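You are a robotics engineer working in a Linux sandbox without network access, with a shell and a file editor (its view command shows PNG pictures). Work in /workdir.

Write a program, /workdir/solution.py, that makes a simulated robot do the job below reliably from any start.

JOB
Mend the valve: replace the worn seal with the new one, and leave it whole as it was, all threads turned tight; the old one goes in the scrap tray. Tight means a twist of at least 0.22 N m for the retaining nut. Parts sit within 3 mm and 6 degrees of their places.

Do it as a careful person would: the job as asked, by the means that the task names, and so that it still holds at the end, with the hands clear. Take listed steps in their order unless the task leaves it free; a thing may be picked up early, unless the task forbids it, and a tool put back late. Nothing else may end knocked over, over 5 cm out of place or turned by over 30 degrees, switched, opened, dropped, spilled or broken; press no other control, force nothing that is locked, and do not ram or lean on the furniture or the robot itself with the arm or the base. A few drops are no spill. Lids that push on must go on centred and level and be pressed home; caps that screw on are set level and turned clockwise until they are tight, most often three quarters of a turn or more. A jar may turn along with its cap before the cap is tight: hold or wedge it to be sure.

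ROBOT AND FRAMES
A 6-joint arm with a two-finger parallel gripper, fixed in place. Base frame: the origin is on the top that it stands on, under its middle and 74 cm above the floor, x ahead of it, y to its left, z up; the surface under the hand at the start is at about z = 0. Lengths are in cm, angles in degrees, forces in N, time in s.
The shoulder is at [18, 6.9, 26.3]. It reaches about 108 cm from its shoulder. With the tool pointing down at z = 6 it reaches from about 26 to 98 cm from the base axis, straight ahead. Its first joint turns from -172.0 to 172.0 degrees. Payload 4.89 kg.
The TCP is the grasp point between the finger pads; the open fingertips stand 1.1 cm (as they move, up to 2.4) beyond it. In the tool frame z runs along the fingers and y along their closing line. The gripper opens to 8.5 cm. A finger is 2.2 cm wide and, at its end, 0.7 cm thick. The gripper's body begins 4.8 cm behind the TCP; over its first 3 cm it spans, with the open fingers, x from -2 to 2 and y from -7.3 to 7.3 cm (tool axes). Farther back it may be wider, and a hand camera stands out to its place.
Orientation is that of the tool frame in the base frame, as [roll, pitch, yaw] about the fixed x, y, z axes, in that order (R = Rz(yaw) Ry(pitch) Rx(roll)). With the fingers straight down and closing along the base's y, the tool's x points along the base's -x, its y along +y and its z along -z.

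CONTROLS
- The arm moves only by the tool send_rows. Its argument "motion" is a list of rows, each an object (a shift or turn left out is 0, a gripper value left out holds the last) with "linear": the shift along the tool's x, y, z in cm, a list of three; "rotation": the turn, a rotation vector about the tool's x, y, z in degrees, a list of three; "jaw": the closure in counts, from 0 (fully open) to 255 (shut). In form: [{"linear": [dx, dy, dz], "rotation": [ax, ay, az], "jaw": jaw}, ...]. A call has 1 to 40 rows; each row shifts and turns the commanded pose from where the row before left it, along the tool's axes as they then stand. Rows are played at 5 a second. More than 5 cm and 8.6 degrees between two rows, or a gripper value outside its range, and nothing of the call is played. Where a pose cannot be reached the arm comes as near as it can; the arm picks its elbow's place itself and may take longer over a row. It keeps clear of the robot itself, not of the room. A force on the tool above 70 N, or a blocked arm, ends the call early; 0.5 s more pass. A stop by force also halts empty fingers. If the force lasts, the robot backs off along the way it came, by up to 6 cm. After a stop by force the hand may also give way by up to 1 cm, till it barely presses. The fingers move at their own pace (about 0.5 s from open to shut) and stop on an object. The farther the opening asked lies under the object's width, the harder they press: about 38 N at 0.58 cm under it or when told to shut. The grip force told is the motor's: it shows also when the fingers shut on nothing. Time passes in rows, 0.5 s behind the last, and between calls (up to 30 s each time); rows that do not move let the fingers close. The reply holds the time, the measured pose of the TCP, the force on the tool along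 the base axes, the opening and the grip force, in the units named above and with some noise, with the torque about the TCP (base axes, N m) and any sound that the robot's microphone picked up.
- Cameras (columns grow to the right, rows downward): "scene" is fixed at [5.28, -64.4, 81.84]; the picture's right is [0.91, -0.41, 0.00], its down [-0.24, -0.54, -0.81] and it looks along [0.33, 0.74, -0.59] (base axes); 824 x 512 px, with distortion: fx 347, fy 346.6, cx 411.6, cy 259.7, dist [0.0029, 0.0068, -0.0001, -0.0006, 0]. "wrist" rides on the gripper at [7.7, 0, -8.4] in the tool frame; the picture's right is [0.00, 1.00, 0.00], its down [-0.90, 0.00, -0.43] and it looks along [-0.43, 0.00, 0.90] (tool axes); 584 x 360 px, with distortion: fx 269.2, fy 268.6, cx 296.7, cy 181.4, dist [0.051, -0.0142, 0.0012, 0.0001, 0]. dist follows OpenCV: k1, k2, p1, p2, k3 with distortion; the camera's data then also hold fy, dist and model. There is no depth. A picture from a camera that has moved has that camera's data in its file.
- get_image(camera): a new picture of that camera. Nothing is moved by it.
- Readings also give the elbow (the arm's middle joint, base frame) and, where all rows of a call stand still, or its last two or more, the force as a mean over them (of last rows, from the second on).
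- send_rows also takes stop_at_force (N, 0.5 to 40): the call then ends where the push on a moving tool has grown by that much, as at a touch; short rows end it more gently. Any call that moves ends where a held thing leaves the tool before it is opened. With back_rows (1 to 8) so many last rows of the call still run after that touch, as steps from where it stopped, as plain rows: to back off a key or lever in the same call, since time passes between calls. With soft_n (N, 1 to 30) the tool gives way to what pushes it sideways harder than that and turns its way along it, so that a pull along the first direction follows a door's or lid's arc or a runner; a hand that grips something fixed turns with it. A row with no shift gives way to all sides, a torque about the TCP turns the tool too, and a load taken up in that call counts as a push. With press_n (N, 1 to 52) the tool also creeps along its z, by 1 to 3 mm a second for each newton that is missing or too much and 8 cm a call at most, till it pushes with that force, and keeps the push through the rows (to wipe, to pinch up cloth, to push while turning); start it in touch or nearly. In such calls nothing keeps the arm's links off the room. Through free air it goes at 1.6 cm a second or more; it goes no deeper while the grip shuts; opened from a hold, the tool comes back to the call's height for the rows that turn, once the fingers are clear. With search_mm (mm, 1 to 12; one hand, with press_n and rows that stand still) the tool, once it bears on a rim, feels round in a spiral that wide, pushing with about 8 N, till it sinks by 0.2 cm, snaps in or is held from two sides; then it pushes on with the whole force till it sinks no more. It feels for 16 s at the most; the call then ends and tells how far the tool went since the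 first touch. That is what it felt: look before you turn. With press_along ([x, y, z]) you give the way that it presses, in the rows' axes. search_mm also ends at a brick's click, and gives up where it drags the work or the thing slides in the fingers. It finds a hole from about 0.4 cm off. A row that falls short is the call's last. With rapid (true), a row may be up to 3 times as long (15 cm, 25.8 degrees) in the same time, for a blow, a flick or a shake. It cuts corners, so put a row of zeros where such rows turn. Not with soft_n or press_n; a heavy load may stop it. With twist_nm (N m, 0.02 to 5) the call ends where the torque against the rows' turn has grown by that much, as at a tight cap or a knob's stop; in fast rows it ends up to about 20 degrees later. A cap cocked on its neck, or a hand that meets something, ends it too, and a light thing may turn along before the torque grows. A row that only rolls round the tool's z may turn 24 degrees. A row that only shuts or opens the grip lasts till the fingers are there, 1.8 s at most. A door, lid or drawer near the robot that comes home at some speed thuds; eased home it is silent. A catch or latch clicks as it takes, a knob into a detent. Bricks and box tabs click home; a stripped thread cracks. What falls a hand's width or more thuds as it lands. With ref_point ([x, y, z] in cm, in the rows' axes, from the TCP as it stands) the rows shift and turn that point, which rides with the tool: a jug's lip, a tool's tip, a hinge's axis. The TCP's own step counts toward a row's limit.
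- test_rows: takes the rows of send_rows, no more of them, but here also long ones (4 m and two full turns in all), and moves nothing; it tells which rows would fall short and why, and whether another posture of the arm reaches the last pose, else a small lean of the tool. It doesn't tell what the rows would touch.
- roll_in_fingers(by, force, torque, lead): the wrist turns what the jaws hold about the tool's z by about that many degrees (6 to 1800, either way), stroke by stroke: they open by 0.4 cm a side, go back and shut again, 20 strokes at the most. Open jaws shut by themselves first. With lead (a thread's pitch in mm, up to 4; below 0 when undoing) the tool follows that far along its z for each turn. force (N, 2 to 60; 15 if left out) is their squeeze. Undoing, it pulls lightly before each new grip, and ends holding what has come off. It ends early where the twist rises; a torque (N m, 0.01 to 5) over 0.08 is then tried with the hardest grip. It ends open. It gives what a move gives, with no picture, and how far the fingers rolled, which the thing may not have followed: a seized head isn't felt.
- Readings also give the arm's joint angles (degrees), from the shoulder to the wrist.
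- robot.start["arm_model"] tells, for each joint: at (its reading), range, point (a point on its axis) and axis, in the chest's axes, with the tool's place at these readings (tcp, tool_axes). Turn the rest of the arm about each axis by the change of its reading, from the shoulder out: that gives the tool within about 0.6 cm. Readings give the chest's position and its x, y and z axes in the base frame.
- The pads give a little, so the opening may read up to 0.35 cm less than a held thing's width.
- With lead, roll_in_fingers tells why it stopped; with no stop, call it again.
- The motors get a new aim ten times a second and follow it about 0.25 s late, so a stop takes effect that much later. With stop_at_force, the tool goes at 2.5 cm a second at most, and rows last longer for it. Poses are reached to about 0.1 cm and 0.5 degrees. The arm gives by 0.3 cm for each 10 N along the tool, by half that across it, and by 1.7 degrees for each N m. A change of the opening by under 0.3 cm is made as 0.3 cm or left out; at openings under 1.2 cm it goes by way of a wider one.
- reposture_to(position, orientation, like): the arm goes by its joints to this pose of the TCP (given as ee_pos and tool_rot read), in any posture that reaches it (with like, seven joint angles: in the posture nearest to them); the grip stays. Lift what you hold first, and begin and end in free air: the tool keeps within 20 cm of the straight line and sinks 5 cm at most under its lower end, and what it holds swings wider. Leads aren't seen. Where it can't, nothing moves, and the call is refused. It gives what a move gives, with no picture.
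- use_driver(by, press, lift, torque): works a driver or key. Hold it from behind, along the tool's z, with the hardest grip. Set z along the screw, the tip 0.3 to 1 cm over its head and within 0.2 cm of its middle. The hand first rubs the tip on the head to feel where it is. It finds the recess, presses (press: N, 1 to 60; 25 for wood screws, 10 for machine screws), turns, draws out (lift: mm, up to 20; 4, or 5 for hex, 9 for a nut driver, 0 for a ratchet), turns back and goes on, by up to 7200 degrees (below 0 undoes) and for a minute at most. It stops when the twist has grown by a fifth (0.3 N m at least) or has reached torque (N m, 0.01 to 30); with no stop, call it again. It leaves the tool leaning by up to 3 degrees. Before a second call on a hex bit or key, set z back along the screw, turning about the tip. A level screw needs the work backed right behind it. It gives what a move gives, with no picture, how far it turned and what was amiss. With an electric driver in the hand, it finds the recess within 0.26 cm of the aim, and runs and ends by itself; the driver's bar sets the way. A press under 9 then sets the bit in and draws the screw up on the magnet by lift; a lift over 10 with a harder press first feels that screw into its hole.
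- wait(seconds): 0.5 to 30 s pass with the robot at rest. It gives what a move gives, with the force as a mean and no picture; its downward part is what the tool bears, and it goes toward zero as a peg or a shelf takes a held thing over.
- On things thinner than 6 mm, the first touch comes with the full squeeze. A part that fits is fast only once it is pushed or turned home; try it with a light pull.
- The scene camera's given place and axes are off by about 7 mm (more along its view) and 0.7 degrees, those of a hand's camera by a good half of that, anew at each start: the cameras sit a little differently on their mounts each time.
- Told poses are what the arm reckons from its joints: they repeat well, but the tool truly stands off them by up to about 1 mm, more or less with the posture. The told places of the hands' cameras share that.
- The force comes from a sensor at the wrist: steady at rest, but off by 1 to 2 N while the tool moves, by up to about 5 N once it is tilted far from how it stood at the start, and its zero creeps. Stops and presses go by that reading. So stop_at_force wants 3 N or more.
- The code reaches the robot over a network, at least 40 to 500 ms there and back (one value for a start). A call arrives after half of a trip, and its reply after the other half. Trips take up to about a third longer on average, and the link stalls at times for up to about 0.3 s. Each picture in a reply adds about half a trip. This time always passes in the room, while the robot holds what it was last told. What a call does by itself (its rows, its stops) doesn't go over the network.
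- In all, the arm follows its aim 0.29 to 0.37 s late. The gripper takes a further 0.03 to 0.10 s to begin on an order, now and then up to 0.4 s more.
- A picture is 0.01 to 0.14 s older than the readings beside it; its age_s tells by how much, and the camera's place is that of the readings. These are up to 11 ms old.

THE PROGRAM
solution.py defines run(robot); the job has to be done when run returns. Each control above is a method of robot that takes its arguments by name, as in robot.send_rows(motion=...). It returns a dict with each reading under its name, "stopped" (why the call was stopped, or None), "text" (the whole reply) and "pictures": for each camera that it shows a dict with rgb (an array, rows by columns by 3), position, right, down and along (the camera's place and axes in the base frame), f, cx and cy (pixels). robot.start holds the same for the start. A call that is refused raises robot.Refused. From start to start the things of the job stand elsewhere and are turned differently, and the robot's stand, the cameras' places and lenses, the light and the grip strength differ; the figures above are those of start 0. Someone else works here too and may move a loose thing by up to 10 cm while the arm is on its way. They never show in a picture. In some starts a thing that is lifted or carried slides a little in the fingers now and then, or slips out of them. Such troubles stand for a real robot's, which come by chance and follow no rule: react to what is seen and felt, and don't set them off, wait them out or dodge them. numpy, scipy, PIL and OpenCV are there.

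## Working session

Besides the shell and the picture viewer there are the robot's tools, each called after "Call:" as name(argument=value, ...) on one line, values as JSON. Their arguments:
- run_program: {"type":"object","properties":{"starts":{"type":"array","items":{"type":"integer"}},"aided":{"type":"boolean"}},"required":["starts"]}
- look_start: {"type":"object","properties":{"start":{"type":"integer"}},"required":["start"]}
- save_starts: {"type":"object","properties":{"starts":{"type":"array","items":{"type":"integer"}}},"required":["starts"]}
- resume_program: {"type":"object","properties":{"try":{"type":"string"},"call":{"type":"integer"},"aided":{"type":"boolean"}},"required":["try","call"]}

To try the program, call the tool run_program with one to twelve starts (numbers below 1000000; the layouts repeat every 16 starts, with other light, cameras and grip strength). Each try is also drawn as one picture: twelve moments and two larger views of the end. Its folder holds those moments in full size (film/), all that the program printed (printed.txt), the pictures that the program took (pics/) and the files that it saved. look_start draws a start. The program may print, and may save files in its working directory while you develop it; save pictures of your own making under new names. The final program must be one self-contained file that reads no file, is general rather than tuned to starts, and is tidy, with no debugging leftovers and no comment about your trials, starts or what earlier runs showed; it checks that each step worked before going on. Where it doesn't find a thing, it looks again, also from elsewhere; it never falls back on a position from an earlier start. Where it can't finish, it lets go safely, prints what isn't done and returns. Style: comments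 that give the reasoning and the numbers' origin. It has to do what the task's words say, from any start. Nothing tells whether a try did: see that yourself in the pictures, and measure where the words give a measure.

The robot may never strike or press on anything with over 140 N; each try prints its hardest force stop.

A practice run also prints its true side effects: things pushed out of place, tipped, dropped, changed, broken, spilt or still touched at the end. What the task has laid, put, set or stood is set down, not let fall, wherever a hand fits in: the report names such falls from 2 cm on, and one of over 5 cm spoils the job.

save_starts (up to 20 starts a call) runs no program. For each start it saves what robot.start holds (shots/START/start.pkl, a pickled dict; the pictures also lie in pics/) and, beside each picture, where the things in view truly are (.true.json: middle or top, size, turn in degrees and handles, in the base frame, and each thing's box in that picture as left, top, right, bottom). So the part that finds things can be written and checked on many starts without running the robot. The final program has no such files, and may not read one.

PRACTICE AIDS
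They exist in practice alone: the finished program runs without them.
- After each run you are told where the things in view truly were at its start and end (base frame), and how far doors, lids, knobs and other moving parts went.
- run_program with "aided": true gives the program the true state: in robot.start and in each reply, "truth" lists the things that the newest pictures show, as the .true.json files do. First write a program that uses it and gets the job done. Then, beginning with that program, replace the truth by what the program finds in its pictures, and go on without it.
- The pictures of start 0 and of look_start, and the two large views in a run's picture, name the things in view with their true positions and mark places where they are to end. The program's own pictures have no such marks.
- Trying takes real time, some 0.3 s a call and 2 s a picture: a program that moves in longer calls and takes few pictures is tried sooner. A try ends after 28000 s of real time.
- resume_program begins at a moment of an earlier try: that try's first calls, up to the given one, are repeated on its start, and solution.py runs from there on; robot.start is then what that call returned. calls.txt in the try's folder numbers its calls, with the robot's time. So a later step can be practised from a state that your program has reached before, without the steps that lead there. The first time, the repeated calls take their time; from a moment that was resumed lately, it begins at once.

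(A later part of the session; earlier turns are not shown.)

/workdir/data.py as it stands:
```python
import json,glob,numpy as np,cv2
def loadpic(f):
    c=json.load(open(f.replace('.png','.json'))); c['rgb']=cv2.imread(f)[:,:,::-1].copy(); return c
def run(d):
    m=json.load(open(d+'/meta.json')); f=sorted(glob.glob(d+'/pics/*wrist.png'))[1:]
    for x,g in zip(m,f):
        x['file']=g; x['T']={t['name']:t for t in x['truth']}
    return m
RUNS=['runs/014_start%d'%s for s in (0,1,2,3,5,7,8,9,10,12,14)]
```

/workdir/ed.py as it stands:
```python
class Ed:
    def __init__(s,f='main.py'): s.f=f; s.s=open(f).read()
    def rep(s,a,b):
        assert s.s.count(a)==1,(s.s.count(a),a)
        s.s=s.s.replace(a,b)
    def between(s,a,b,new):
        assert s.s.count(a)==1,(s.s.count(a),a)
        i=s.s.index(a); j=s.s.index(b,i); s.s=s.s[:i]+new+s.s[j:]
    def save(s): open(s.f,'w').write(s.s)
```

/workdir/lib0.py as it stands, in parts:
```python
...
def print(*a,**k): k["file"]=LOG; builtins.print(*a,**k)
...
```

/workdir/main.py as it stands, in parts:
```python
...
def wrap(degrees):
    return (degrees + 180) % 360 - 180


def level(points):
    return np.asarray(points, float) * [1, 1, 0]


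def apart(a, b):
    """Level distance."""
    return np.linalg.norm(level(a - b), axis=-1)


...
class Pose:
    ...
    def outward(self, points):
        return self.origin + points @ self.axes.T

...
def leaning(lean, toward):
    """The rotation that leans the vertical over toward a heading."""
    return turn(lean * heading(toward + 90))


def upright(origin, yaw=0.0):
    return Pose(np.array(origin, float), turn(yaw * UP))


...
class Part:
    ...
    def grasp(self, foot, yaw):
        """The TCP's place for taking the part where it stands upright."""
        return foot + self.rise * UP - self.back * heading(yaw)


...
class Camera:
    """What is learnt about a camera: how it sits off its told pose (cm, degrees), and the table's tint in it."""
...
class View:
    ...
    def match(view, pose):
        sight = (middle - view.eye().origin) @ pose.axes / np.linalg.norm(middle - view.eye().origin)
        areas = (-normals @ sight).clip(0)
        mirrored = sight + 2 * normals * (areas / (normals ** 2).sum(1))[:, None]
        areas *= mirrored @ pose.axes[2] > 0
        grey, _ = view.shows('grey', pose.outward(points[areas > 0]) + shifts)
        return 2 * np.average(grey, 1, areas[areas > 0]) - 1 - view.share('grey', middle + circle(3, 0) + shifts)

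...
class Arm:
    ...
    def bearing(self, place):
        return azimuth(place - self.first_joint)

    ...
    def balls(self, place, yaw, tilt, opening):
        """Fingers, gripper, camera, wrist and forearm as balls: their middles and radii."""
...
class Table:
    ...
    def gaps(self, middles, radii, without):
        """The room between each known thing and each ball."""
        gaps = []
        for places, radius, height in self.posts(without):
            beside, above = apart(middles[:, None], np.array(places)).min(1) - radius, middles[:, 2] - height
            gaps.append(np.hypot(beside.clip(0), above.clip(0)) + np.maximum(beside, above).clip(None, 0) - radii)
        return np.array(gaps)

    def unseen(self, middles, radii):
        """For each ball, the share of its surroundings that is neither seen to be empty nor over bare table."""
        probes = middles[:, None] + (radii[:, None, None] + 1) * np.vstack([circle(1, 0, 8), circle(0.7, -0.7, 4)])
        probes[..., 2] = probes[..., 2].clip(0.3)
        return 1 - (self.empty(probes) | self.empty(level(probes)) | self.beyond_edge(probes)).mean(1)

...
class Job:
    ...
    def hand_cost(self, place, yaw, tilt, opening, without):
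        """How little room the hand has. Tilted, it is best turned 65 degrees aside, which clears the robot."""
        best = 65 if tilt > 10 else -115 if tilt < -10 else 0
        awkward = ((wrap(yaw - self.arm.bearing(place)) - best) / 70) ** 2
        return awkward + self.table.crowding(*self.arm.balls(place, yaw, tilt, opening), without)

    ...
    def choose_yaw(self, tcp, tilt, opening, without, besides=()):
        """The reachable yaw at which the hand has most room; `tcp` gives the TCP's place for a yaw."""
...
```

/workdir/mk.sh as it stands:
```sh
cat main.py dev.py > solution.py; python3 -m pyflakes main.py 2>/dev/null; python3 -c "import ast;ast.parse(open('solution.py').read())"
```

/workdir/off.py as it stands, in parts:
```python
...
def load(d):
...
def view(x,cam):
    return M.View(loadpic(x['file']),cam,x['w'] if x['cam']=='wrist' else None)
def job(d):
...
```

```bash
cd /workdir && cat > t41.py <<'E'
from off import *
import sys
for d,part in (('runs/034_start78',M.NEW_SEAL),('runs/037_start76',M.NEW_SEAL)):
    j,m,views=job(d); a,t=j.arm,j.table
    L=[t for x in m for t in x['truth'] if t['name']=='leaflet'][0]; P=M.upright(M.level(np.array(L['centre'])),L['yaw'])
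    u,v=np.meshgrid(np.linspace(-21,21,43),np.linspace(0,1,30))
    pts=P.outward(np.stack([u.ravel(),-9.65+12.5*v.ravel(),26.5*v.ravel()],-1))
    x=[x for x in m if x['who'][0]=='take_standing' and x['part']==part.name][0]
    for p in (M.NEW_SEAL,M.PISTON,M.FLOAT,M.NUT,M.BUTTON): t.loose[p]=M.upright(x['loose'][p.name])
    t.tray=M.upright(M.level(x['T']['tray']['centre']),x['T']['tray']['yaw'])
    print(d,t.valve,{p.name:q.origin.round() for p,q in t.loose.items()})
    for dy in range(-135,136,10):
        o=t.loose[part].origin; yaw=a.bearing(o)+dy; c,r=a.balls(part.grasp(o,yaw),yaw,45,5.6)
        g=np.linalg.norm(c[:,None]-pts,axis=-1).min(1)-r; G=t.gaps(c,r,part); U=t.unseen(c,r)
        print(dy,'cost %.1f'%j.hand_cost(part.grasp(o,yaw),yaw,45,5.6,part),'known %.1f (%d)'%(G.min(),G.min(0).argmin()),'leaf %.1f (%d)'%(g.min(),g.argmin()),(U*12).round().astype(int))
E
python3 t41.py
```

```text
runs/034_start78 [55.   -8.16  0.  ] {'new seal': array([71., -5.,  0.]), 'piston': array([ 69., -34.,   0.]), 'float': array([ 51., -30.,   0.]), 'retaining nut': array([ 45., -20.,   0.]), 'flush button': array([ 61., -26.,   0.])}
-135 cost 12.2 known 2.7 (0) leaf 4.0 (12) [3 0 0 0 1 0 0 0 0 0 1 2 0 0 0 5 0 0 0 0]
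-125 cost 14.4 known 2.9 (0) leaf 2.3 (12) [4 0 0 0 1 0 0 0 0 0 4 5 0 0 0 7 0 0 0 0]
-115 cost 17.0 known 3.3 (0) leaf 0.9 (12) [4 0 0 0 1 0 0 0 0 2 4 7 4 1 0 8 0 0 0 0]
-105 cost 20.6 known 3.6 (0) leaf -0.2 (15) [ 3  0  0  0  2  0  0  0  0  3  6  9  6  4  0 10  0  0  0  1]
-95 cost 22.3 known 4.1 (0) leaf -1.8 (15) [ 2  0  0  0  3  0  0  0  0  4  7 11  7  3  0 12  0  0  1  1]
-85 cost 23.0 known 2.7 (16) leaf -3.1 (15) [ 2  0  0  0  3  0  0  0  0  3  8 11  8  4  0 12  1  1  1  1]
-75 cost 23.0 known 1.1 (16) leaf -3.9 (15) [ 2  0  0  0  2  0  0  0  0  4  8 10  8  5  0 11  1  1  1  1]
-65 cost 34.5 known -0.2 (16) leaf -4.4 (15) [ 2  0  0  0  3  0  0  0  0  4  8 10  8  5  0 12  1  1  1  0]
-55 cost 61.7 known -1.0 (16) leaf -4.1 (15) [ 3  0  0  0  3  0  0  0  0  4  6 10  5  4  0 12  2  0  0  0]
-45 cost 60.4 known -1.2 (16) leaf -3.4 (15) [3 0 0 0 1 1 0 0 0 2 4 7 3 3 0 8 0 0 0 0]
-35 cost 33.0 known -0.5 (16) leaf -2.2 (15) [3 0 0 0 3 1 0 0 0 1 4 8 2 0 0 5 2 0 0 0]
-25 cost 9.2 known 0.9 (16) leaf -0.6 (15) [2 0 0 0 4 1 0 0 0 0 2 4 0 0 0 5 1 0 0 0]
-15 cost 6.7 known 1.4 (12) leaf 1.4 (15) [2 0 0 0 3 1 0 0 0 0 0 2 2 0 0 3 0 0 0 0]
-5 cost 100.5 known -1.5 (11) leaf 3.6 (15) [2 0 0 0 3 1 0 0 0 1 1 0 4 4 0 1 0 0 0 0]
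5 cost 351.4 known -4.4 (11) leaf 6.1 (15) [ 1  0  0  0  3  1  0  0  0  3  4  1 10  4  0  0  0  0  0  0]
15 cost 533.4 known -6.2 (11) leaf 7.5 (3) [ 1  0  0  0  2  2  0  0  0  2  3  1 10  6  0  2  0  0  0  0]
25 cost 398.4 known -4.9 (11) leaf 7.9 (0) [1 0 0 0 3 2 1 1 0 0 2 0 8 5 0 1 0 0 0 0]
35 cost 172.7 known -2.0 (11) leaf 8.1 (0) [0 0 0 0 3 0 0 0 0 3 1 1 7 3 0 2 0 0 0 0]
45 cost 71.8 known -1.7 (15) leaf 8.4 (0) [1 0 0 0 3 0 0 0 0 1 1 0 5 3 0 2 0 0 0 0]
55 cost 70.2 known -1.8 (15) leaf 8.7 (0) [1 0 0 0 4 0 0 1 1 0 0 0 1 0 0 0 0 0 0 0]
65 cost 40.7 known -1.0 (15) leaf 9.1 (0) [1 0 0 0 4 0 1 0 0 1 0 0 0 0 0 2 0 0 0 0]
75 cost 7.1 known 0.4 (12) leaf 9.6 (0) [2 0 0 0 3 0 0 0 1 0 0 0 2 2 0 0 0 0 0 0]
85 cost 11.1 known -0.0 (12) leaf 10.1 (0) [3 1 0 0 2 0 0 0 0 1 0 0 6 4 0 0 0 0 0 0]
95 cost 9.5 known 0.6 (12) leaf 10.6 (0) [2 1 0 0 2 0 0 0 0 1 0 0 9 7 0 0 0 0 0 0]
105 cost 9.0 known 2.5 (12) leaf 10.8 (4) [ 2  1  0  1  2  0  0  0  1  1  0  0 12  6  0  0  0  0  0  0]
115 cost 8.5 known 2.3 (12) leaf 10.3 (4) [ 3  1  0  0  3  0  0  0  0  0  0  0 12  5  0  0  0  0  0  0]
125 cost 9.5 known 0.4 (12) leaf 9.8 (4) [3 0 1 0 3 0 0 0 0 0 0 0 8 4 0 0 0 0 0 0]
135 cost 10.0 known -0.0 (12) leaf 9.3 (4) [2 1 1 0 3 0 0 0 0 0 0 0 4 0 0 0 0 0 0 0]
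runs/037_start76 [59.94 -8.19  0.  ] {'new seal': array([75., -2.,  0.]), 'piston': array([ 64., -24.,   0.]), 'float': array([ 54., -24.,   0.]), 'retaining nut': array([ 46., -18.,   0.]), 'flush button': array([44., -4.,  0.])}
-135 cost 15.9 known 6.3 (0) leaf -0.9 (12) [2 0 0 0 4 0 0 0 0 3 1 2 2 3 0 6 0 0 0 0]
-125 cost 20.4 known 5.8 (4) leaf -2.7 (11) [4 0 0 0 5 0 0 0 0 3 5 5 5 3 0 9 0 0 0 0]
-115 cost 24.3 known 5.3 (4) leaf -3.9 (11) [ 4  0  0  0  3  1  0  0  1  4  5  6 11  8  0 10  0  0  0  0]
-105 cost 25.3 known 4.9 (4) leaf -4.6 (11) [ 3  0  0  0  3  0  0  0  1  4  7 10 12  8  0 10  0  0  0  0]
-95 cost 27.3 known 4.6 (4) leaf -4.7 (11) [ 2  0  0  0  4  1  0  0  1  5  8 12 12  8  0 12  1  0  0  0]
-85 cost 24.6 known 4.2 (16) leaf -4.3 (11) [ 2  0  0  0  3  2  0  0  1  4  7 10 12  8  0 11  0  0  0  0]
-75 cost 23.0 known 2.9 (16) leaf -3.5 (11) [ 3  0  0  0  3  2  0  0  1  4  7 11  9  8  0  9  0  0  0  0]
-65 cost 22.8 known 1.9 (16) leaf -2.3 (15) [ 4  0  0  0  5  2  0  0  0  4  7 12  8  7  0  9  0  0  0  0]
-55 cost 19.4 known 1.1 (16) leaf -1.4 (15) [ 4  0  0  0  4  2  0  0  0  4  7 10  4  4  0  8  0  0  0  0]
-45 cost 16.2 known 0.8 (16) leaf -0.1 (15) [3 0 0 0 4 3 0 0 0 3 4 7 3 4 0 6 0 0 0 0]
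-35 cost 10.3 known 1.1 (16) leaf 1.6 (15) [3 0 0 0 3 1 0 0 0 1 3 6 1 0 0 4 0 0 0 0]
-25 cost 6.0 known 1.9 (16) leaf 3.2 (3) [4 0 0 0 3 1 0 0 0 0 1 2 0 0 0 2 0 0 0 0]
-15 cost 3.7 known 1.8 (12) leaf 3.8 (3) [3 0 0 0 3 1 0 0 0 0 0 0 0 0 0 0 0 0 0 0]
-5 cost 8.9 known 0.6 (11) leaf 4.6 (3) [3 0 0 0 3 2 0 0 0 0 1 1 3 0 0 0 0 0 0 0]
5 cost 159.4 known -2.3 (11) leaf 4.9 (0) [3 0 0 0 2 1 0 0 0 0 1 2 2 1 0 0 0 0 0 0]
15 cost 422.5 known -5.1 (11) leaf 5.1 (0) [4 1 0 0 3 1 0 0 0 0 1 1 7 2 0 0 0 0 0 0]
25 cost 538.3 known -6.2 (11) leaf 5.3 (0) [3 1 0 0 3 1 0 0 0 1 1 0 6 3 0 0 0 0 0 0]
35 cost 345.3 known -4.1 (11) leaf 5.7 (0) [4 2 0 0 3 0 0 0 0 0 1 0 7 4 0 0 0 0 0 0]
45 cost 144.8 known -1.7 (15) leaf 6.0 (0) [4 2 0 0 2 0 0 0 0 0 1 0 4 0 0 1 0 0 0 0]
55 cost 105.5 known -2.6 (15) leaf 6.5 (0) [5 3 0 0 4 0 0 0 0 0 0 0 2 0 0 1 0 0 0 0]
65 cost 102.3 known -2.6 (15) leaf 7.0 (0) [4 2 0 0 4 0 0 0 0 0 0 0 0 0 0 0 0 0 0 0]
75 cost 51.5 known -1.2 (15) leaf 7.5 (0) [3 3 0 0 3 0 0 0 0 0 0 0 4 0 0 0 0 0 0 0]
85 cost 11.8 known -0.0 (12) leaf 7.8 (4) [4 2 0 0 2 0 0 0 0 0 0 0 6 4 0 0 0 0 0 0]
95 cost 10.5 known 0.1 (12) leaf 7.3 (4) [3 1 0 0 2 0 0 0 0 0 0 0 9 5 0 0 0 0 0 0]
105 cost 8.5 known 0.6 (12) leaf 6.8 (4) [3 1 0 0 3 0 0 0 0 0 0 0 9 3 0 0 0 0 0 0]
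115 cost 10.4 known 0.1 (12) leaf 6.3 (4) [5 2 0 0 3 0 0 0 0 0 0 0 7 2 0 0 0 0 0 0]
125 cost 9.3 known 0.0 (12) leaf 5.8 (4) [4 2 0 0 4 0 0 0 0 0 0 0 4 0 0 0 0 0 0 0]
135 cost 3.9 known 1.5 (12) leaf 5.5 (4) [4 1 0 0 3 0 0 0 0 0 0 0 0 0 0 0 0 0 0 0]
```

```bash
cd /workdir && cat > e15.py <<'E'
from ed import Ed
e=Ed()
e.rep("""SHUT = 0.0           # an opening""","""TILTS = -66, 47      # the hand's range close over the table: beyond it the wrist or the camera would touch
SHUT = 0.0           # an opening""")
e.rep("""    def tcp(self, place, yaw):
""","""    def limit_tilt(self):
        \"\"\"A part that has turned far in the fingers has to be set down leaning.\"\"\"
        self.lean += self.tilt - np.clip(self.tilt, *TILTS)

    def tcp(self, place, yaw):
""")
e.rep("""    The fingers close square to its axis, and it turns about their closing line as the hand's tilt changes. Over the
    table that tilt ranges from -65 degrees to 47, where the camera is lowest, so a part on its top needs two goes.
""","""    The fingers close square to its axis, and it turns about their closing line as the hand's tilt changes. That
    tilt has a range of less than half a turn, so a part on its top needs two goes.
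""")
e.rep("if -66 < wrap(tilt + lean - side * goal) < 47]","if TILTS[0] < wrap(tilt + lean - side * goal) < TILTS[1]]")
e.rep("""        hold = self.hold
        yaw = self.choose_yaw(lambda yaw: hold.tcp(place, yaw)""","""        hold = self.hold
        hold.limit_tilt()
        yaw = self.choose_yaw(lambda yaw: hold.tcp(place, yaw)""")
e.rep("""        arm, hold = self.arm, self.hold
        end = hold.tcp(place, arm.yaw)
""","""        arm, hold = self.arm, self.hold
        hold.limit_tilt()
        end = hold.tcp(place, arm.yaw)
""")
e.rep("        if hold.lean:\n","        if abs(hold.lean) > 10:\n")
e.save()
E
python3 e15.py && sh mk.sh && cat main.py dev.py drop.py > solution.py && echo "PLAN=[BUTTON]*5" >> solution.py; cat rep2.py
```

```text
import sys,glob,re
for d in sorted(glob.glob('runs/%s*'%sys.argv[1])):
    L=open(d+'/log.txt').read().split('\n'); print(d)
    last=None;n=0
    for i,l in enumerate(L):
        o=None
        if l.startswith('@@@@'): o=l; n=0
        elif l.startswith('## fallen'): o='   '+l[10:].replace("'lean', ",'')
        elif l.startswith('## righting'): o='   '+l[3:]
        elif l.startswith(('PRINT','Trace')):
            p=L[i-1]; o=' !'+l[6:].replace('; trying again','')+' | '+re.sub(r' Tz.*?( w [\d.]+)',r'\1',p)[:170]; n+=1
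        if o and (n<=int(sys.argv[2]) or 'GIVEUP' in o): print(o[:230])
```

Call:
run_program(starts=[183,184,185,186,187,188], aided=true)

```text
start 183: the program ran to its end; ended at 6247 s after 3048 calls; force stops 0; side effects: none; picture: runs/040_start183/film.png
truly, at the start (base frame, cm): new seal middle [76.1, 5.3, 0.8], turned -74.0 degrees; piston middle [60.0, 6.8, 9.2], turned 0.0 degrees; float middle [60.0, 6.8, 13.6], turned 0.0 degrees; retaining nut middle [60.0, 6.8, 16.7], turned 0.0 degrees; flush button middle [60.0, 6.8, 20.0], turned 0.0 degrees; worn seal middle [60.0, 6.8, 5.8], turned 0.0 degrees; valve scrap top [91.0, 9.0, 0.4], turned -148.0 degrees
truly, at the end (base frame, cm): new seal middle [76.1, 5.3, 0.8], turned -74.0 degrees; piston middle [60.0, 6.8, 9.2], turned 0.0 degrees; float middle [60.0, 6.8, 13.6], turned 0.0 degrees; retaining nut middle [60.0, 6.8, 16.7], turned 0.0 degrees; flush button middle [55.3, 19.5, 1.3], turned 20.0 degrees; worn seal middle [60.0, 6.8, 5.8], turned 0.0 degrees; valve scrap top [91.0, 9.0, 0.4], turned -148.0 degrees; leaflet middle [61.1, 31.1, 13.3], turned 2.0 degrees
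flush button: it does not stay upright; trying again
flush button: the fingers did not close on it; trying again
flush button: it does not stay upright; trying again
flush button: it does not stay upright; trying again
flush button: it does not stay upright; trying again
flush button: it did not come to rest on the table; trying again
flush button: it did not come to rest on the table; trying again
flush button: it did not come to rest on the table; trying again
GIVEUP flush button the flush button failed 8 times
flush button: the hand met something; trying again
flush button: it does not stay upright; trying again
flush button: it did not come to rest on the table; trying again
flush button: it does not stay upright; trying again
flush button: it does not stay upright; trying again
flush button: it does not stay upright; trying again
flush button: it does not stay upright; trying again
flush button: it does not stay upright; trying again
GIVEUP flush button the flush button failed 8 times
flush button: it does not stay upright; trying again
flush button: it does not stay upright; trying again
flush button: it does not stay upright; trying again
flush button: it does not stay upright; trying again
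flush button: it did not come to rest on the table; trying again
flush button: it did not come to rest on the table; trying again
flush button: it did not come to rest on the table; trying again
flush button: it did not come to rest on the table; trying again
GIVEUP flush button the flush button failed 8 times

start 184: the program ran to its end; ended at 2800 s after 1202 calls; force stops 0; side effects: valve button on the floor; picture: runs/040_start184/film.png
truly, at the start (base frame, cm): new seal middle [74.3, 20.4, 0.8], turned -92.0 degrees; piston middle [60.0, 16.8, 9.2], turned 0.0 degrees; float middle [60.0, 16.8, 13.6], turned 0.0 degrees; retaining nut middle [60.0, 16.8, 16.7], turned 0.0 degrees; flush button middle [60.0, 16.8, 20.0], turned 0.0 degrees; worn seal middle [60.0, 16.8, 5.8], turned 0.0 degrees; valve scrap top [77.9, 6.2, 0.4], turned 88.0 degrees
truly, at the end (base frame, cm): new seal middle [74.3, 20.4, 0.8], turned -92.0 degrees; piston middle [60.0, 16.8, 9.2], turned 0.0 degrees; float middle [60.0, 16.8, 13.6], turned 0.0 degrees; retaining nut middle [60.0, 16.8, 16.7], turned 0.0 degrees; worn seal middle [60.0, 16.8, 5.8], turned 0.0 degrees; valve scrap top [77.9, 6.2, 0.4], turned 88.0 degrees
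GIVEUP flush button the flush button is nowhere to be seen
GIVEUP flush button the flush button is nowhere to be seen
flush button: the fingers did not close on it; trying again
flush button: it slipped out of the fingers; trying again
GIVEUP flush button the flush button is nowhere to be seen
GIVEUP flush button the flush button is nowhere to be seen
GIVEUP flush button the flush button is nowhere to be seen

start 185: the program ran to its end; ended at 3044 s after 1705 calls; force stops 0; side effects: none; picture: runs/040_start185/film.png
truly, at the start (base frame, cm): new seal middle [77.9, -1.6, 0.8], turned 90.0 degrees; piston middle [50.0, 6.8, 9.2], turned 0.0 degrees; float middle [50.0, 6.8, 13.6], turned 0.0 degrees; retaining nut middle [50.0, 6.8, 16.7], turned 0.0 degrees; flush button middle [50.0, 6.8, 20.0], turned 0.0 degrees; worn seal middle [50.0, 6.8, 5.8], turned 0.0 degrees; valve scrap top [67.6, 11.2, 0.4], turned -132.0 degrees
truly, at the end (base frame, cm): new seal middle [77.9, -1.6, 0.8], turned 90.0 degrees; piston middle [50.0, 6.8, 9.2], turned 0.0 degrees; float middle [50.0, 6.8, 13.6], turned 0.0 degrees; retaining nut middle [50.0, 6.8, 16.7], turned 0.0 degrees; flush button middle [38.2, 15.2, 1.3], turned -103.0 degrees; worn seal middle [50.0, 6.8, 5.8], turned 0.0 degrees; valve scrap top [67.6, 11.2, 0.4], turned -132.0 degrees; leaflet middle [54.7, 43.2, 13.3], turned -3.0 degrees; scrap tray middle [67.6, 11.2, 1.1], turned -132.0 degrees
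flush button: the fingers did not close on it; trying again
flush button: it does not stay upright; trying again
flush button: it slipped out of the fingers; trying again
flush button: it slipped out of the fingers; trying again
flush button: the hand met something; trying again
flush button: the hand met something; trying again
flush button: the hand met something; trying again
flush button: the hand met something; trying again
flush button: the hand met something; trying again
flush button: the hand met something; trying again
flush button: the hand met something; trying again
flush button: the hand met something; trying again
flush button: the hand met something; trying again
flush button: it slipped out of the fingers; trying again

start 186: the program ran to its end; ended at 5651 s after 6551 calls; force stops 0; side effects: none; picture: runs/040_start186/film.png
truly, at the start (base frame, cm): new seal middle [48.6, -40.3, 0.8], turned 173.0 degrees; piston middle [40.2, -30.5, 9.2], turned -45.0 degrees; float middle [40.2, -30.5, 13.6], turned -45.0 degrees; retaining nut middle [40.2, -30.5, 16.7], turned -45.0 degrees; flush button middle [40.2, -30.5, 20.0], turned -45.0 degrees; worn seal middle [40.2, -30.5, 5.8], turned -45.0 degrees; valve scrap top [62.6, -51.2, 0.4], turned -67.0 degrees
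truly, at the end (base frame, cm): new seal middle [48.6, -40.3, 0.8], turned 173.0 degrees; piston middle [40.2, -30.5, 9.2], turned -45.0 degrees; float middle [40.2, -30.5, 13.6], turned -45.0 degrees; retaining nut middle [40.2, -30.5, 16.7], turned -45.0 degrees; flush button middle [-7.9, -27.9, 1.3], turned -113.0 degrees; worn seal middle [40.2, -30.5, 5.8], turned -45.0 degrees; valve scrap top [62.6, -51.2, 0.4], turned -67.0 degrees
slipped out of the fingers; trying again
flush button: it slipped out of the fingers; trying again
flush button: it does not stay upright; trying again
flush button: it does not stay upright; trying again
flush button: it slipped out of the fingers; trying again
flush button: it slipped out of the fingers; trying again
flush button: the hand met something; trying again
flush button: the hand has no room to take it; trying again
flush button: the fingers did not close on it; trying again
flush button: the hand has no room to take it; trying again
flush button: the hand has no room to take it; trying again
flush button: the hand has no room to take it; trying again
flush button: the hand has no room to take it; trying again
flush button: the hand has no room to take it; trying again
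flush button: the hand has no room to take it; trying again
GIVEUP flush button the flush button failed 8 times
flush button: the hand has no room to take it; trying again
flush button: the hand has no room to take it; trying again
flush button: the hand has no room to take it; trying again
flush button: the hand has no room to take it; trying again
flush button: the hand has no room to take it; trying again
flush button: the hand has no room to take it; trying again
flush button: the hand has no room to take it; trying again
flush button: the hand has no room to take it; trying again
GIVEUP flush button the flush button failed 8 times
flush button: the hand has no room to take it; trying again
flush button: the hand has no room to take it; trying again
flush button: the hand has no room to take it; trying again
flush button: the hand has no room to take it; trying again
flush button: the hand has no room to take it; trying again
flush button: the hand has no room to take it; trying again
flush button: the hand has no room to take it; trying again
flush button: the hand has no room to take it; trying again
GIVEUP flush button the flush button failed 8 times
flush button: the hand has no room to take it; trying again
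flush button: the hand has no room to take it; trying again
flush button: the hand has no room to take it; trying again
flush button: the hand has no room to take it; trying again
flush button: the hand has no room to take it; trying again
flush button: the hand has no room to take it; trying again
flush button: the hand has no room to take it; trying again
flush button: the hand has no room to take it; trying again
GIVEUP flush button the flush button failed 8 times

start 187: the program ran to its end; ended at 1403 s after 1119 calls; force stops 0; side effects: none; picture: runs/040_start187/film.png
truly, at the start (base frame, cm): new seal middle [69.0, 13.8, 0.8], turned -11.0 degrees; piston middle [55.0, 6.8, 9.2], turned 0.0 degrees; float middle [55.0, 6.8, 13.6], turned 0.0 degrees; retaining nut middle [55.0, 6.8, 16.7], turned 0.0 degrees; flush button middle [55.0, 6.8, 20.0], turned 0.0 degrees; worn seal middle [55.0, 6.8, 5.8], turned 0.0 degrees; valve scrap top [84.2, 6.5, 0.4], turned -30.0 degrees; leaflet middle [59.2, 36.4, 13.3], turned 3.0 degrees
truly, at the end (base frame, cm): new seal middle [69.0, 13.8, 0.8], turned -11.0 degrees; piston middle [55.0, 6.8, 9.2], turned 0.0 degrees; float middle [55.0, 6.8, 13.6], turned 0.0 degrees; retaining nut middle [55.0, 6.8, 16.7], turned 0.0 degrees; flush button middle [14.4, -24.1, 1.3], turned 143.0 degrees; worn seal middle [55.0, 6.8, 5.8], turned 0.0 degrees; valve scrap top [84.2, 6.4, 0.4], turned -30.0 degrees
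flush button: it did not come to rest on the table; trying again
flush button: it did not come to rest on the table; trying again
flush button: it did not come to rest on the table; trying again
flush button: it did not come to rest on the table; trying again
flush button: it did not come to rest on the table; trying again
flush button: it did not come to rest on the table; trying again
flush button: it did not come to rest on the table; trying again
flush button: it did not come to rest on the table; trying again
GIVEUP flush button the flush button failed 8 times
flush button: it did not come to rest on the table; trying again
flush button: it did not come to rest on the table; trying again
flush button: it did not come to rest on the table; trying again
flush button: it did not come to rest on the table; trying again
flush button: it did not come to rest on the table; trying again
flush button: it did not come to rest on the table; trying again
flush button: it did not come to rest on the table; trying again
flush button: the arm fell short; trying again
flush button: the arm fell short; trying again
flush button: the arm fell short; trying again
flush button: the arm fell short; trying again
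flush button: the arm fell short; trying again
flush button: the arm fell short; trying again
flush button: the arm fell short; trying again
flush button: the arm fell short; trying again
GIVEUP flush button the flush button failed 8 times
flush button: the arm cannot get there; trying again
flush button: the arm fell short; trying again
flush button: the arm fell short; trying again
flush button: the arm fell short; trying again
flush button: the arm fell short; trying again
flush button: the arm fell short; trying again
flush button: the arm fell short; trying again
flush button: the arm fell short; trying again
GIVEUP flush button the flush button failed 8 times
flush button: the arm cannot get there; trying again
flush button: the arm fell short; trying again
flush button: the arm fell short; trying again
flush button: the arm fell short; trying again
flush button: the arm fell short; trying again
flush button: the arm fell short; trying again
flush button: the arm fell short; trying again
flush button: the arm fell short; trying again
GIVEUP flush button the flush button failed 8 times

start 188: the program ran to its end; ended at 3072 s after 1475 calls; force stops 0; side effects: none; picture: runs/040_start188/film.png
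truly, at the start (base frame, cm): new seal middle [75.6, -2.1, 0.8], turned 150.0 degrees; piston middle [60.0, -8.2, 9.2], turned 0.0 degrees; float middle [60.0, -8.2, 13.6], turned 0.0 degrees; retaining nut middle [60.0, -8.2, 16.7], turned 0.0 degrees; flush button middle [60.0, -8.2, 20.0], turned 0.0 degrees; worn seal middle [60.0, -8.2, 5.8], turned 0.0 degrees; valve scrap top [78.8, -19.1, 0.4], turned -56.0 degrees
truly, at the end (base frame, cm): new seal middle [75.6, -2.1, 0.8], turned 150.0 degrees; piston middle [60.0, -8.2, 9.2], turned 0.0 degrees; float middle [60.0, -8.2, 13.6], turned 0.0 degrees; retaining nut middle [60.0, -8.2, 16.7], turned 0.0 degrees; flush button middle [67.9, 8.4, 1.3], turned 7.0 degrees; worn seal middle [60.0, -8.2, 5.8], turned 0.0 degrees; valve scrap top [78.8, -19.1, 0.4], turned -56.0 degrees; leaflet middle [63.6, 22.5, 13.3], turned -12.0 degrees
flush button: it does not stay upright; trying again
GIVEUP flush button the flush button is nowhere to be seen
flush button: the hand met something; trying again
flush button: the fingers did not close on it; trying again
GIVEUP flush button the flush button is nowhere to be seen
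GIVEUP flush button the flush button is nowhere to be seen
```

```bash
cd /workdir && cat > rep3.py <<'E'
import sys,glob,re
for d in sorted(glob.glob('runs/%s*'%sys.argv[1])):
    L=open(d+'/log.txt').read().split('\n'); print(d); k=0
    for i,l in enumerate(L):
        o=None
        if l.startswith('@@@@'): o=l; k=0
        elif l.startswith('## fallen') and '(' in l: o='   '+l[10:].replace("'lean', ",'').replace('flush button ','')
        elif l.startswith('## righting'): o='   '+l[l.index('turned'):]
        elif l.startswith('## hold'): o='      hold '+l[l.index('('):].replace("'lean', ",'')
        elif 'grip/jaws' in l: o='      '+l.split()[0]+re.search(r' w [\d.]+',l).group(0)
        elif 'set_down/shift' in l and '(' in l or 'set_down/jaws' in l: o='      down '+l[l.index(' w '):][:40]
        elif l.startswith(('PRINT','Trace')): o=' !'+l[6:].replace('; trying again','')
        if o:
            k+=1
            if k<=int(sys.argv[2]): print(o[:150])
E
python3 rep3.py 040_start183 34 | head -90
```

```text
runs/040_start183
      34 w 4.36
      hold ([0.07, -0.05, 0.13], 0.0, 0)
@@@@ DROP flush button [6.0, 1.0, 0.0] 28 -20
   3 [66.0, 21.0, 0.0] 0.77 ([0.05, -0.09, -0.03], 0.0, 0)
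@@@@ GOT flush button 0
      99 w 4.28
@@@@ DROP flush button [-4.0, 7.0, 0.0] 28 1
   3 [78.0, 12.0, 0.0] 0.85 ([0.01, -0.03, -0.14], 180.0, 180)
   turned 67 tilt 45 -> -65 goal -70 cost 0.6
      157 w 4.39
      hold ([0.11, -0.11, -0.05], 180.0, 180)
      hold ([-0.0, -0.12, 0.03], 135.0, 135)
      down  w 4.39 ([-0.4, 1.5, -0.2], 70)  stopped
      down  w 5.84 ([0.4, -1.0, -1.0], 0)  
   3 [68.0, -7.0, 0.0] 0.98 ([-0.05, 0.57, 0.9], 90.0, 0)
   turned -72 tilt 0 -> 20 goal 70 cost 1.1
      184 w 4.36
      hold ([-0.02, 0.43, 0.88], 90.0, 0)
      hold ([-0.62, -0.17, 0.63], 70.0, 20)
      down  w 4.36 ([1.1, 0.2, -1.7], 19)  stopped 
      down  w 5.8 ([1.7, 0.2, -2.0], 0)  
   3 [68.0, -7.0, 0.0] 0.98 ([-0.25, 0.37, 0.9], 90.0, 0)
   turned 107 tilt 30 -> -60 goal 0 cost 0.4
      211 w 4.36
      hold ([0.09, -0.76, 1.25], 105.0, 1)
      hold ([0.04, -0.08, 1.39], 76.0, 30)
      down  w 4.36 ([-0.7, 1.9, -0.3], 96)  stopped
      down  w 5.8 ([-2.4, 5.6, -0.8], 43)  
   3 [68.0, -7.0, 0.0] -1.0 ([0.75, -2.93, 0.5], 90.0, 43)
   3 [67.0, -2.0, 0.0] 0.82 ([0.35, 0.27, 0.5], 90.0, 43)
   turned -8 tilt 0 -> -60 goal -30 cost 3.0
      268 w 4.08
      hold ([0.42, 0.16, 0.54], 90.0, 40)
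      hold ([0.33, -0.3, 0.52], 90.0, 40)
      down  w 4.08 ([-0.8, 1.6, -0.6], 58)  stopped
      down  w 5.8 ([-1.2, 1.5, -0.7], 47)  
   3 [68.0, -7.0, 0.0] 0.62 ([0.06, -0.01, -0.08], 49.0, 47)
   turned -7 tilt 0 -> 33 goal 15 cost 0.0
      295 w 4.45
      hold ([0.15, -0.19, -0.15], 47.0, 46)
@@@@ DROP flush button [4.0, 8.0, 0.0] 28 23
   3 [65.0, 16.0, 0.0] 0.81 ([0.0, -0.05, -0.15], 180.0, 180)
   turned 14 tilt 0 -> 0 goal -180 cost 9.8
 !flush button: the hand met something
   3 [65.0, 17.0, 0.0] 0.81 ([0.01, -0.05, -0.15], 180.0, 180)
   turned -136 tilt 0 -> 0 goal -180 cost 10.2
      1079 w 4.32
      hold ([0.14, 0.02, 0.02], 180.0, 180)
      hold ([-0.07, 0.01, -0.03], 180.0, 180)
      down  w 4.32 ([0.0, 0.1, -1.1], 180)  stopped
      down  w 5.8 ([0.0, 0.0, -1.1], 180)  
   3 [78.0, -9.0, 0.0] 0.82 ([0.04, -0.09, -0.08], 180.0, 180)
   turned 38 tilt 45 -> -65 goal -70 cost 0.2
      1106 w 4.28
      hold ([-0.0, -0.12, -0.16], 180.0, 180)
      hold ([0.01, 0.02, -0.11], 135.0, 135)
      down  w 4.24 ([0.0, 1.4, -0.4], 70)  stopped 
      down  w 5.84 ([-0.6, -2.3, -1.1], 0)  
   3 [82.0, -9.0, 0.0] 0.37 ([2.5, 1.72, 0.84], 78.0, 0)
   3 [82.0, -13.0, 0.0] 1.0 ([-0.25, -0.43, 0.9], 90.0, 0)
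   turned 70 tilt 0 -> 20 goal 70 cost 1.0
      1172 w 4.28
      hold ([-0.08, -0.37, 0.9], 90.0, 0)
      hold ([-0.27, -0.61, 0.69], 70.0, 19)
      down  w 4.28 ([0.5, 1.0, -1.8], 20)  stopped 
      down  w 5.84 ([0.9, 1.7, -2.1], 0)  
   3 [82.0, -9.0, 0.0] 1.0 ([-0.25, -0.23, 0.9], 90.0, 0)
   turned 56 tilt 0 -> 20 goal 70 cost 0.6
      1199 w 4.36
      hold ([-0.13, -0.17, 0.84], 90.0, 0)
      hold ([-0.28, -0.43, 0.79], 70.0, 20)
      down  w 4.36 ([0.6, 0.7, -1.8], 19)  stopped 
      down  w 5.76 ([1.1, 1.9, -2.2], 0)  
   3 [82.0, -9.0, 0.0] 1.0 ([-0.35, -0.43, 0.9], 90.0, 0)
@@@@ DROP flush button [-7.0, -3.0, 0.0] 28 -10
   3 [55.0, 21.0, 0.0] 0.76 ([0.04, -0.0, 0.03], 0.0, 0)
@@@@ GOT flush button 0
```

```bash
cd /workdir && cat > bds.py <<'E'
from off import *
import re,sys,collections
def cases(d,name='flush button'):
    m=load(d); L=open(d+'/log.txt').read().split('\n'); by={x['call']:x for x in m}; calls=[]; out=[]
    for l in L:
        k=re.match(r'(\d+) look ',l)
        if k: calls.append(int(k.group(1)))
        k=re.match(r'## fallen %s (\d) (\[[^\]]*\]) (\S+)'%name,l)
        if k:
            xs=[by[c] for c in calls[-3:] if c in by]
            if len(xs)<3: continue
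            ts=[t for x in xs for t in x['truth'] if t['name']==name]
            place=np.array(eval(k.group(2)))
            t=ts[-1] if ts and M.apart(np.array(ts[-1]['centre']),place)<7 else None
            moving=bool(t) and np.linalg.norm(np.array(ts[0]['centre'])-ts[-1]['centre'])>0.15
            out.append(dict(d=d,xs=xs,place=place,t=t,moving=moving,s=float(k.group(3))))
    return out
def views(c):
    x=c['xs'][0]; cam=M.Camera(); cam.mount=np.array(x['mount']); cam.tint=np.array(x['tint'])
    return [view(x,cam) for x in c['xs']]
if __name__=='__main__':
    C=sum((cases(d) for k in ('034','036','037','040') for d in sorted(glob.glob('runs/%s_*'%k))),[])
    print(len(C)); 
    for d in sorted({c['d'] for c in C}): print(d,sorted(collections.Counter((c['t']['tilt'] if c['t'] else -1,c['moving']) for c in C if c['d']==d).items()))
    pickle.dump(C,open('bds.pkl','wb'))
E
python3 bds.py; ls runs/040_start183/pics | wc -l; python3 -c "
import json;print(len(json.load(open('/workdir/runs/040_start183/meta.json'))))"; df -h /workdir | tail -1
```

```text
482
runs/036_start54 [((-1, False), 41), ((0, np.False_), 1), ((90, np.False_), 16), ((180, np.False_), 4)]
runs/037_start54 [((-1, False), 8)]
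runs/040_start183 [((-1, False), 2), ((0, np.False_), 77), ((43, np.False_), 2), ((47, np.False_), 1), ((90, np.False_), 4), ((180, np.False_), 4)]
runs/040_start184 [((-1, False), 73)]
runs/040_start185 [((-1, False), 28), ((0, np.False_), 19), ((47, np.False_), 5), ((90, np.False_), 1), ((180, np.False_), 5)]
runs/040_start186 [((-1, False), 25), ((0, np.False_), 22), ((47, np.False_), 3), ((90, np.False_), 4), ((180, np.False_), 43)]
runs/040_start187 [((-1, False), 6), ((0, np.False_), 7), ((47, np.False_), 1), ((180, np.False_), 1)]
runs/040_start188 [((-1, False), 63), ((0, np.False_), 3), ((47, np.False_), 3), ((90, np.False_), 2), ((124, np.False_), 4), ((180, np.False_), 4)]
1194
595
/dev/vda        252G  3.5G   78G   5% /
```

```bash
cd /workdir && python3 rep3.py 040_start187 22 | head -70; python3 rep3.py 040_start184 12 | head -30
```

```text
runs/040_start187
      34 w 4.37
      hold ([-0.13, -0.0, 0.1], 0.0, 0)
@@@@ DROP flush button [-1.0, -4.0, 0.0] 28 12
   3 [82.0, -21.0, 0.0] 1.0 ([-0.5, -0.09, 0.9], 90.0, 0)
   turned 36 tilt 0 -> 20 goal 70 cost 0.3
      94 w 4.37
      hold ([0.59, 0.32, -0.23], 58.0, 0)
      hold ([0.11, -0.64, -0.31], 58.0, 0)
      down  w 4.37 ([0.0, 0.0, -2.1], 12)  
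 !flush button: it did not come to rest on the table
      hold ([0.12, -0.55, -0.45], 70.0, 12)
      hold ([0.03, -0.6, -0.29], 58.0, 0)
      down  w 4.37 ([0.1, -0.0, -2.1], 12)  
 !flush button: it did not come to rest on the table
      hold ([0.06, -0.54, -0.47], 70.0, 12)
      hold ([0.1, -0.63, -0.27], 58.0, 0)
      down  w 4.37 ([0.0, -0.0, -2.1], 12)  
 !flush button: it did not come to rest on the table
      hold ([0.08, -0.49, -0.36], 70.0, 12)
      hold ([0.03, -0.61, -0.22], 58.0, 0)
      down  w 4.37 ([0.1, -0.1, -2.1], 12)  
 !flush button: it did not come to rest on the table
      hold ([0.03, -0.53, -0.41], 70.0, 12)
      hold ([0.0, -0.61, -0.3], 58.0, 0)
@@@@ DROP flush button [34.0, -4.0, 0.0] 14 -41
   3 [83.0, 37.0, 0.0] 0.38 ([1.0, 18.8, 0.77], 83.0, 0)
   3 [82.0, 30.0, 0.0] 0.5 ([1.0, 12.71, 0.9], 90.0, 0)
   3 [88.0, -31.0, 0.0] 0.24 ([6.45, -49.9, 0.25], 24.0, 0)
   3 [81.0, 17.0, 0.0] 0.84 ([-0.09, 0.0, -0.09], 0.0, 0)
@@@@ GOT flush button 0
      584 w 4.37
@@@@ DROP flush button [-4.0, -3.0, 0.0] 28 15
   3 [82.0, 30.0, 0.0] 0.51 ([64.46, 51.81, 0.75], 91.0, 180)
   3 [83.0, 34.0, 0.0] 0.31 ([66.52, 56.04, 0.95], 81.0, 180)
   3 [15.0, -23.0, 0.0] 0.57 ([0.44, 0.03, 0.46], 172.0, 180)
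   turned -120 tilt 45 -> -58 goal -70 cost 7.0
      782 w 4.37
      hold ([-0.06, 0.07, 0.14], 176.0, 180)
 !flush button: the arm fell short
 !flush button: the arm fell short
 !flush button: the arm fell short
 !flush button: the arm fell short
 !flush button: the arm fell short
 !flush button: the arm fell short
 !flush button: the arm fell short
 !flush button: the arm fell short
 !GIVEUP flush button the flush button failed 8 times
 !flush button: the arm cannot get there
 !flush button: the arm fell short
 !flush button: the arm fell short
 !flush button: the arm fell short
 !flush button: the arm fell short
 !flush button: the arm fell short
runs/040_start184
      34 w 4.37
      hold ([-0.01, -0.01, 0.09], 0.0, 0)
@@@@ DROP flush button [-5.0, -7.0, 0.0] 28 -7
   2 [68.0, 20.0, 0.0] 0.54 ([31.28, 2.9, 74.5], 90.0, 47)
   3 [51.0, 70.0, 0.0] 0.4 ([14.08, 51.1, 74.5], 90.0, 47)
   3 [36.0, 70.0, 0.0] 0.44 ([2.88, 51.3, 74.5], 90.0, 47)
   3 [40.0, 68.0, 0.0] 0.44 ([3.88, 51.1, 74.5], 90.0, 47)
   2 [60.0, 12.0, 0.0] 0.55 ([24.61, -4.68, 74.51], 77.0, 47)
   3 [108.0, -17.0, 0.0] 0.21 ([73.74, -35.19, 74.53], 67.0, 47)
   3 [40.0, -16.0, 0.0] 0.35 ([5.88, -36.1, 74.5], 90.0, 47)
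   3 [52.0, -18.0, 0.0] 0.35 ([16.08, -36.3, 74.5], 90.0, 47)
   3 [108.0, -17.0, 0.0] 0.21 ([71.85, -35.15, 74.54], 65.0, 47)
   3 [12.0, -16.0, 0.0] 0.13 ([-21.42, -36.61, 73.86], 19.0, 47)
   3 [56.0, -21.0, 0.0] 0.18 ([18.9, -42.29, 74.59], 119.0, 47)
```

```bash
cd /workdir && python3 rep3.py 040_start188 75 | grep -v "      hold" | head -110
```

```text
runs/040_start188
      34 w 4.37
@@@@ DROP flush button [-2.0, 8.0, 0.0] 28 6
   3 [58.0, 3.0, 0.0] 0.66 ([0.02, 0.0, 0.04], 180.0, 180)
   turned 12 tilt 45 -> -65 goal -70 cost 9.4
      94 w 4.37
      down  w 4.37 ([-0.4, 1.4, -0.6], 78)  stopped
      down  w 5.84 ([1.3, -1.9, -1.0], 47)  
   3 [42.0, -4.0, 0.0] 0.42 ([0.26, 1.68, 0.52], 79.0, 47)
   3 [44.0, -8.0, 0.0] 0.49 ([0.12, 0.06, -0.03], 49.0, 47)
   2 [68.0, -9.0, 0.0] 0.49 ([21.87, 0.23, 0.57], 102.0, 47)
   2 [59.0, -13.0, 0.0] 0.5 ([14.77, -2.39, 0.54], 76.0, 47)
   3 [55.0, -4.0, 0.0] 0.58 ([10.2, 4.6, 0.5], 90.0, 47)
   3 [44.0, -8.0, 0.0] 0.48 ([0.12, 0.08, 0.01], 48.0, 47)
   2 [68.0, -9.0, 0.0] 0.49 ([21.86, 0.19, 0.56], 101.0, 47)
   2 [60.0, -13.0, 0.0] 0.51 ([14.73, -2.44, 0.5], 78.0, 47)
   turned 2 tilt 0 -> 33 goal 15 cost 0.0
      226 w 4.37
      down  w 4.32 ([0.2, 0.4, -1.2], 16)  stopped 
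      down  w 5.84 ([-0.4, 0.1, -1.4], 0)  
   3 [42.0, -6.0, 0.0] 0.7 ([0.01, 0.01, 0.0], 0.0, 0)
@@@@ GOT flush button 0
      270 w 4.32
@@@@ DROP flush button [-1.0, -7.0, 0.0] 28 1
   3 [60.0, -24.0, 0.0] 0.63 ([0.07, 0.04, 0.16], 42.0, 180)
   turned 56 tilt 0 -> -41 goal 0 cost 0.6
      328 w 4.28
      down  w 4.28 ([-0.0, 1.0, -1.3], 140)  stoppe
      down  w 5.84 ([0.4, 1.8, -2.2], 180)  
   3 [46.0, -14.0, 0.0] 0.62 ([0.01, 0.08, 0.15], 38.0, 180)
   turned 63 tilt 30 -> -7 goal 0 cost 0.0
      355 w 4.37
      down  w 4.37 ([-0.3, -0.2, -1.3], 143)  stopp
      down  w 5.84 ([-1.0, -1.5, -2.1], 180)  
   3 [42.0, -6.0, 0.0] 0.64 ([0.0, 0.02, -0.06], 180.0, 180)
   turned 88 tilt 45 -> -65 goal -70 cost 0.1
      382 w 4.37
      down  w 4.37 ([-0.4, 1.4, -0.5], 70)  stopped
      down  w 5.8 ([-0.2, -0.7, -1.2], 0)  
   3 [42.0, -6.0, 0.0] 0.88 ([-0.1, 0.1, 0.9], 90.0, 0)
   turned 114 tilt 30 -> -60 goal 0 cost 0.5
      410 w 4.37
      down  w 4.37 ([-0.6, 2.0, -0.9], 90)  stopped
      down  w 5.8 ([-0.8, 1.9, -1.0], 90)  
   3 [42.0, -6.0, 0.0] 0.56 ([0.1, 0.1, 0.1], 90.0, 90)
   3 [43.0, -5.0, 0.0] 0.57 ([0.1, 0.3, 0.1], 90.0, 90)
   turned 110 tilt 30 -> -60 goal 0 cost 0.4
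      467 w 4.28
      down  w 4.28 ([-0.2, 0.6, -1.2], 24)  stopped
      down  w 5.84 ([0.2, -0.2, -1.5], 0)  
 !flush button: it does not stay upright
   3 [42.0, -6.0, 0.0] 0.73 ([0.09, 0.01, -0.01], 0.0, 0)
@@@@ GOT flush button 0
      516 w 4.28
@@@@ DROP flush button [6.0, -0.0, 0.0] 28 -12
   3 [68.0, 7.0, 0.0] 0.47 ([-0.13, 0.84, -0.2], 76.0, 124)
   3 [28.0, -41.0, 0.0] 0.4 ([-41.8, -49.2, -0.2], 90.0, 124)
   3 [83.0, -41.0, 0.0] 0.26 ([16.84, -49.0, -0.32], 68.0, 124)
   3 [15.0, -41.0, 0.0] 0.18 ([-52.39, -48.98, -0.23], 70.0, 124)
   3 [19.0, -40.0, 0.0] 0.42 ([-49.6, -49.2, -0.2], 90.0, 124)
   3 [24.0, -40.0, 0.0] 0.35 ([-46.6, -49.2, -0.2], 90.0, 124)
   3 [68.0, 7.0, 0.0] 0.48 ([-0.25, 0.94, -0.11], 75.0, 124)
   3 [48.0, 40.0, 0.0] -0.71 ([-20.4, 34.8, -0.2], 90.0, 124)
   3 [60.0, -13.0, 0.0] 0.4 ([-5.8, -20.4, -0.2], 90.0, 124)
   3 [67.0, -41.0, 0.0] 0.21 ([0.4, -48.6, -0.2], 90.0, 124)
   3 [55.0, -41.0, 0.0] 0.26 ([-11.8, -48.4, -0.2], 90.0, 124)
   2 [67.0, -10.0, 0.0] 0.49 ([-2.37, -15.84, -0.14], 100.0, 124)
 !GIVEUP flush button the flush button is nowhere to be seen
   3 [40.0, 34.0, 0.0] -1.0 ([-30.6, 24.4, -0.2], 90.0, 124)
   3 [68.0, 7.0, 0.0] 0.48 ([-0.29, 0.98, -0.17], 77.0, 124)
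   3 [44.0, 33.0, 0.0] -0.66 ([-22.6, 23.6, -0.2], 90.0, 124)
   3 [44.0, 29.0, 0.0] 0.4 ([-21.8, 21.2, -0.2], 90.0, 124)
   3 [48.0, 34.0, 0.0] -0.96 ([-22.2, 24.4, -0.2], 90.0, 124)
   3 [38.0, 28.0, 0.0] -0.52 ([-28.6, 19.2, -0.2], 90.0, 124)
   3 [39.0, 35.0, 0.0] -1.0 ([-31.4, 26.0, -0.2], 90.0, 124)
   3 [68.0, 7.0, 0.0] 0.49 ([-0.16, 0.85, -0.19], 76.0, 124)
   3 [38.0, 28.0, 0.0] -0.52 ([-28.6, 18.8, -0.2], 90.0, 124)
   3 [44.0, 31.0, 0.0] 0.5 ([-21.8, 21.8, -0.2], 90.0, 124)
   3 [48.0, 36.0, 0.0] -1.0 ([-22.6, 26.8, -0.2], 90.0, 124)
   3 [51.0, 39.0, 0.0] -0.99 ([-15.6, 34.0, -0.2], 90.0, 124)
   turned 45 tilt 45 -> -45 goal 0 cost 31.1
 !flush button: the hand met something
   3 [46.0, 29.0, 0.0] 0.38 ([-21.2, 23.0, 0.1], 90.0, 141)
   3 [49.0, 35.0, 0.0] 0.35 ([-19.92, 24.28, 0.15], 86.0, 141)
   3 [39.0, 33.0, 0.0] -0.46 ([-31.0, 26.4, 0.1], 90.0, 141)
   3 [84.0, 11.0, 0.0] 0.52 ([14.6, 0.4, 0.1], 90.0, 141)
   3 [95.0, 42.0, 0.0] 0.39 ([26.94, 35.84, 0.03], 67.0, 141)
   3 [46.0, 30.0, 0.0] 0.4 ([-21.0, 23.2, 0.1], 90.0, 141)
   3 [37.0, 29.0, 0.0] -1.0 ([-32.8, 18.8, 0.1], 90.0, 141)
   3 [48.0, 34.0, 0.0] 0.56 ([-20.8, 24.0, 0.1], 90.0, 141)
   3 [83.0, 9.0, 0.0] 0.52 ([15.0, 0.2, 0.1], 90.0, 141)
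   3 [39.0, 32.0, 0.0] -0.52 ([-29.6, 22.0, 0.1], 90.0, 141)
   3 [46.0, 30.0, 0.0] 0.4 ([-21.0, 23.2, 0.1], 90.0, 141)
   3 [44.0, 37.0, 0.0] -0.73 ([-26.2, 26.8, 0.1], 90.0, 141)
   3 [95.0, 42.0, 0.0] 0.48 ([28.88, 36.03, -0.1], 65.0, 141)
   turned -76 tilt -45 -> -65 goal -70 cost 2.0
      1075 w 0.0
 !flush button: the fingers did not close on it
   3 [83.0, 8.0, 0.0] 0.48 ([13.5, 2.0, 0.9], 90.0, 180)
   3 [48.0, 36.0, 0.0] 0.38 ([-21.5, 25.8, 0.9], 90.0, 180)
   3 [44.0, 37.0, 0.0] 0.37 ([-21.31, 26.18, 0.94], 91.0, 180)
   3 [51.0, 41.0, 0.0] 0.2 ([-17.14, 30.62, -0.07], 0.0, 180)
   3 [44.0, 26.0, 0.0] 0.4 ([-22.51, 16.03, 0.91], 78.0, 180)
   3 [45.0, 30.0, 0.0] 0.42 ([-23.67, 19.44, 1.01], 105.0, 180)
   3 [95.0, 42.0, 0.0] 0.39 ([28.99, 35.78, 0.81], 68.0, 180)
   3 [48.0, 36.0, 0.0] 0.38 ([-21.5, 25.8, 0.9], 90.0, 180)
   3 [44.0, 37.0, 0.0] 0.3 ([-22.18, 26.73, 0.88], 82.0, 180)
   3 [45.0, 29.0, 0.0] 0.43 ([-23.8, 18.43, 0.73], 85.0, 180)
   3 [44.0, 24.0, 0.0] 0.39 ([-22.32, 16.28, 0.89], 80.0, 180)
   3 [39.0, 32.0, 0.0] -0.52 ([-30.3, 21.8, 0.9], 90.0, 180)
```

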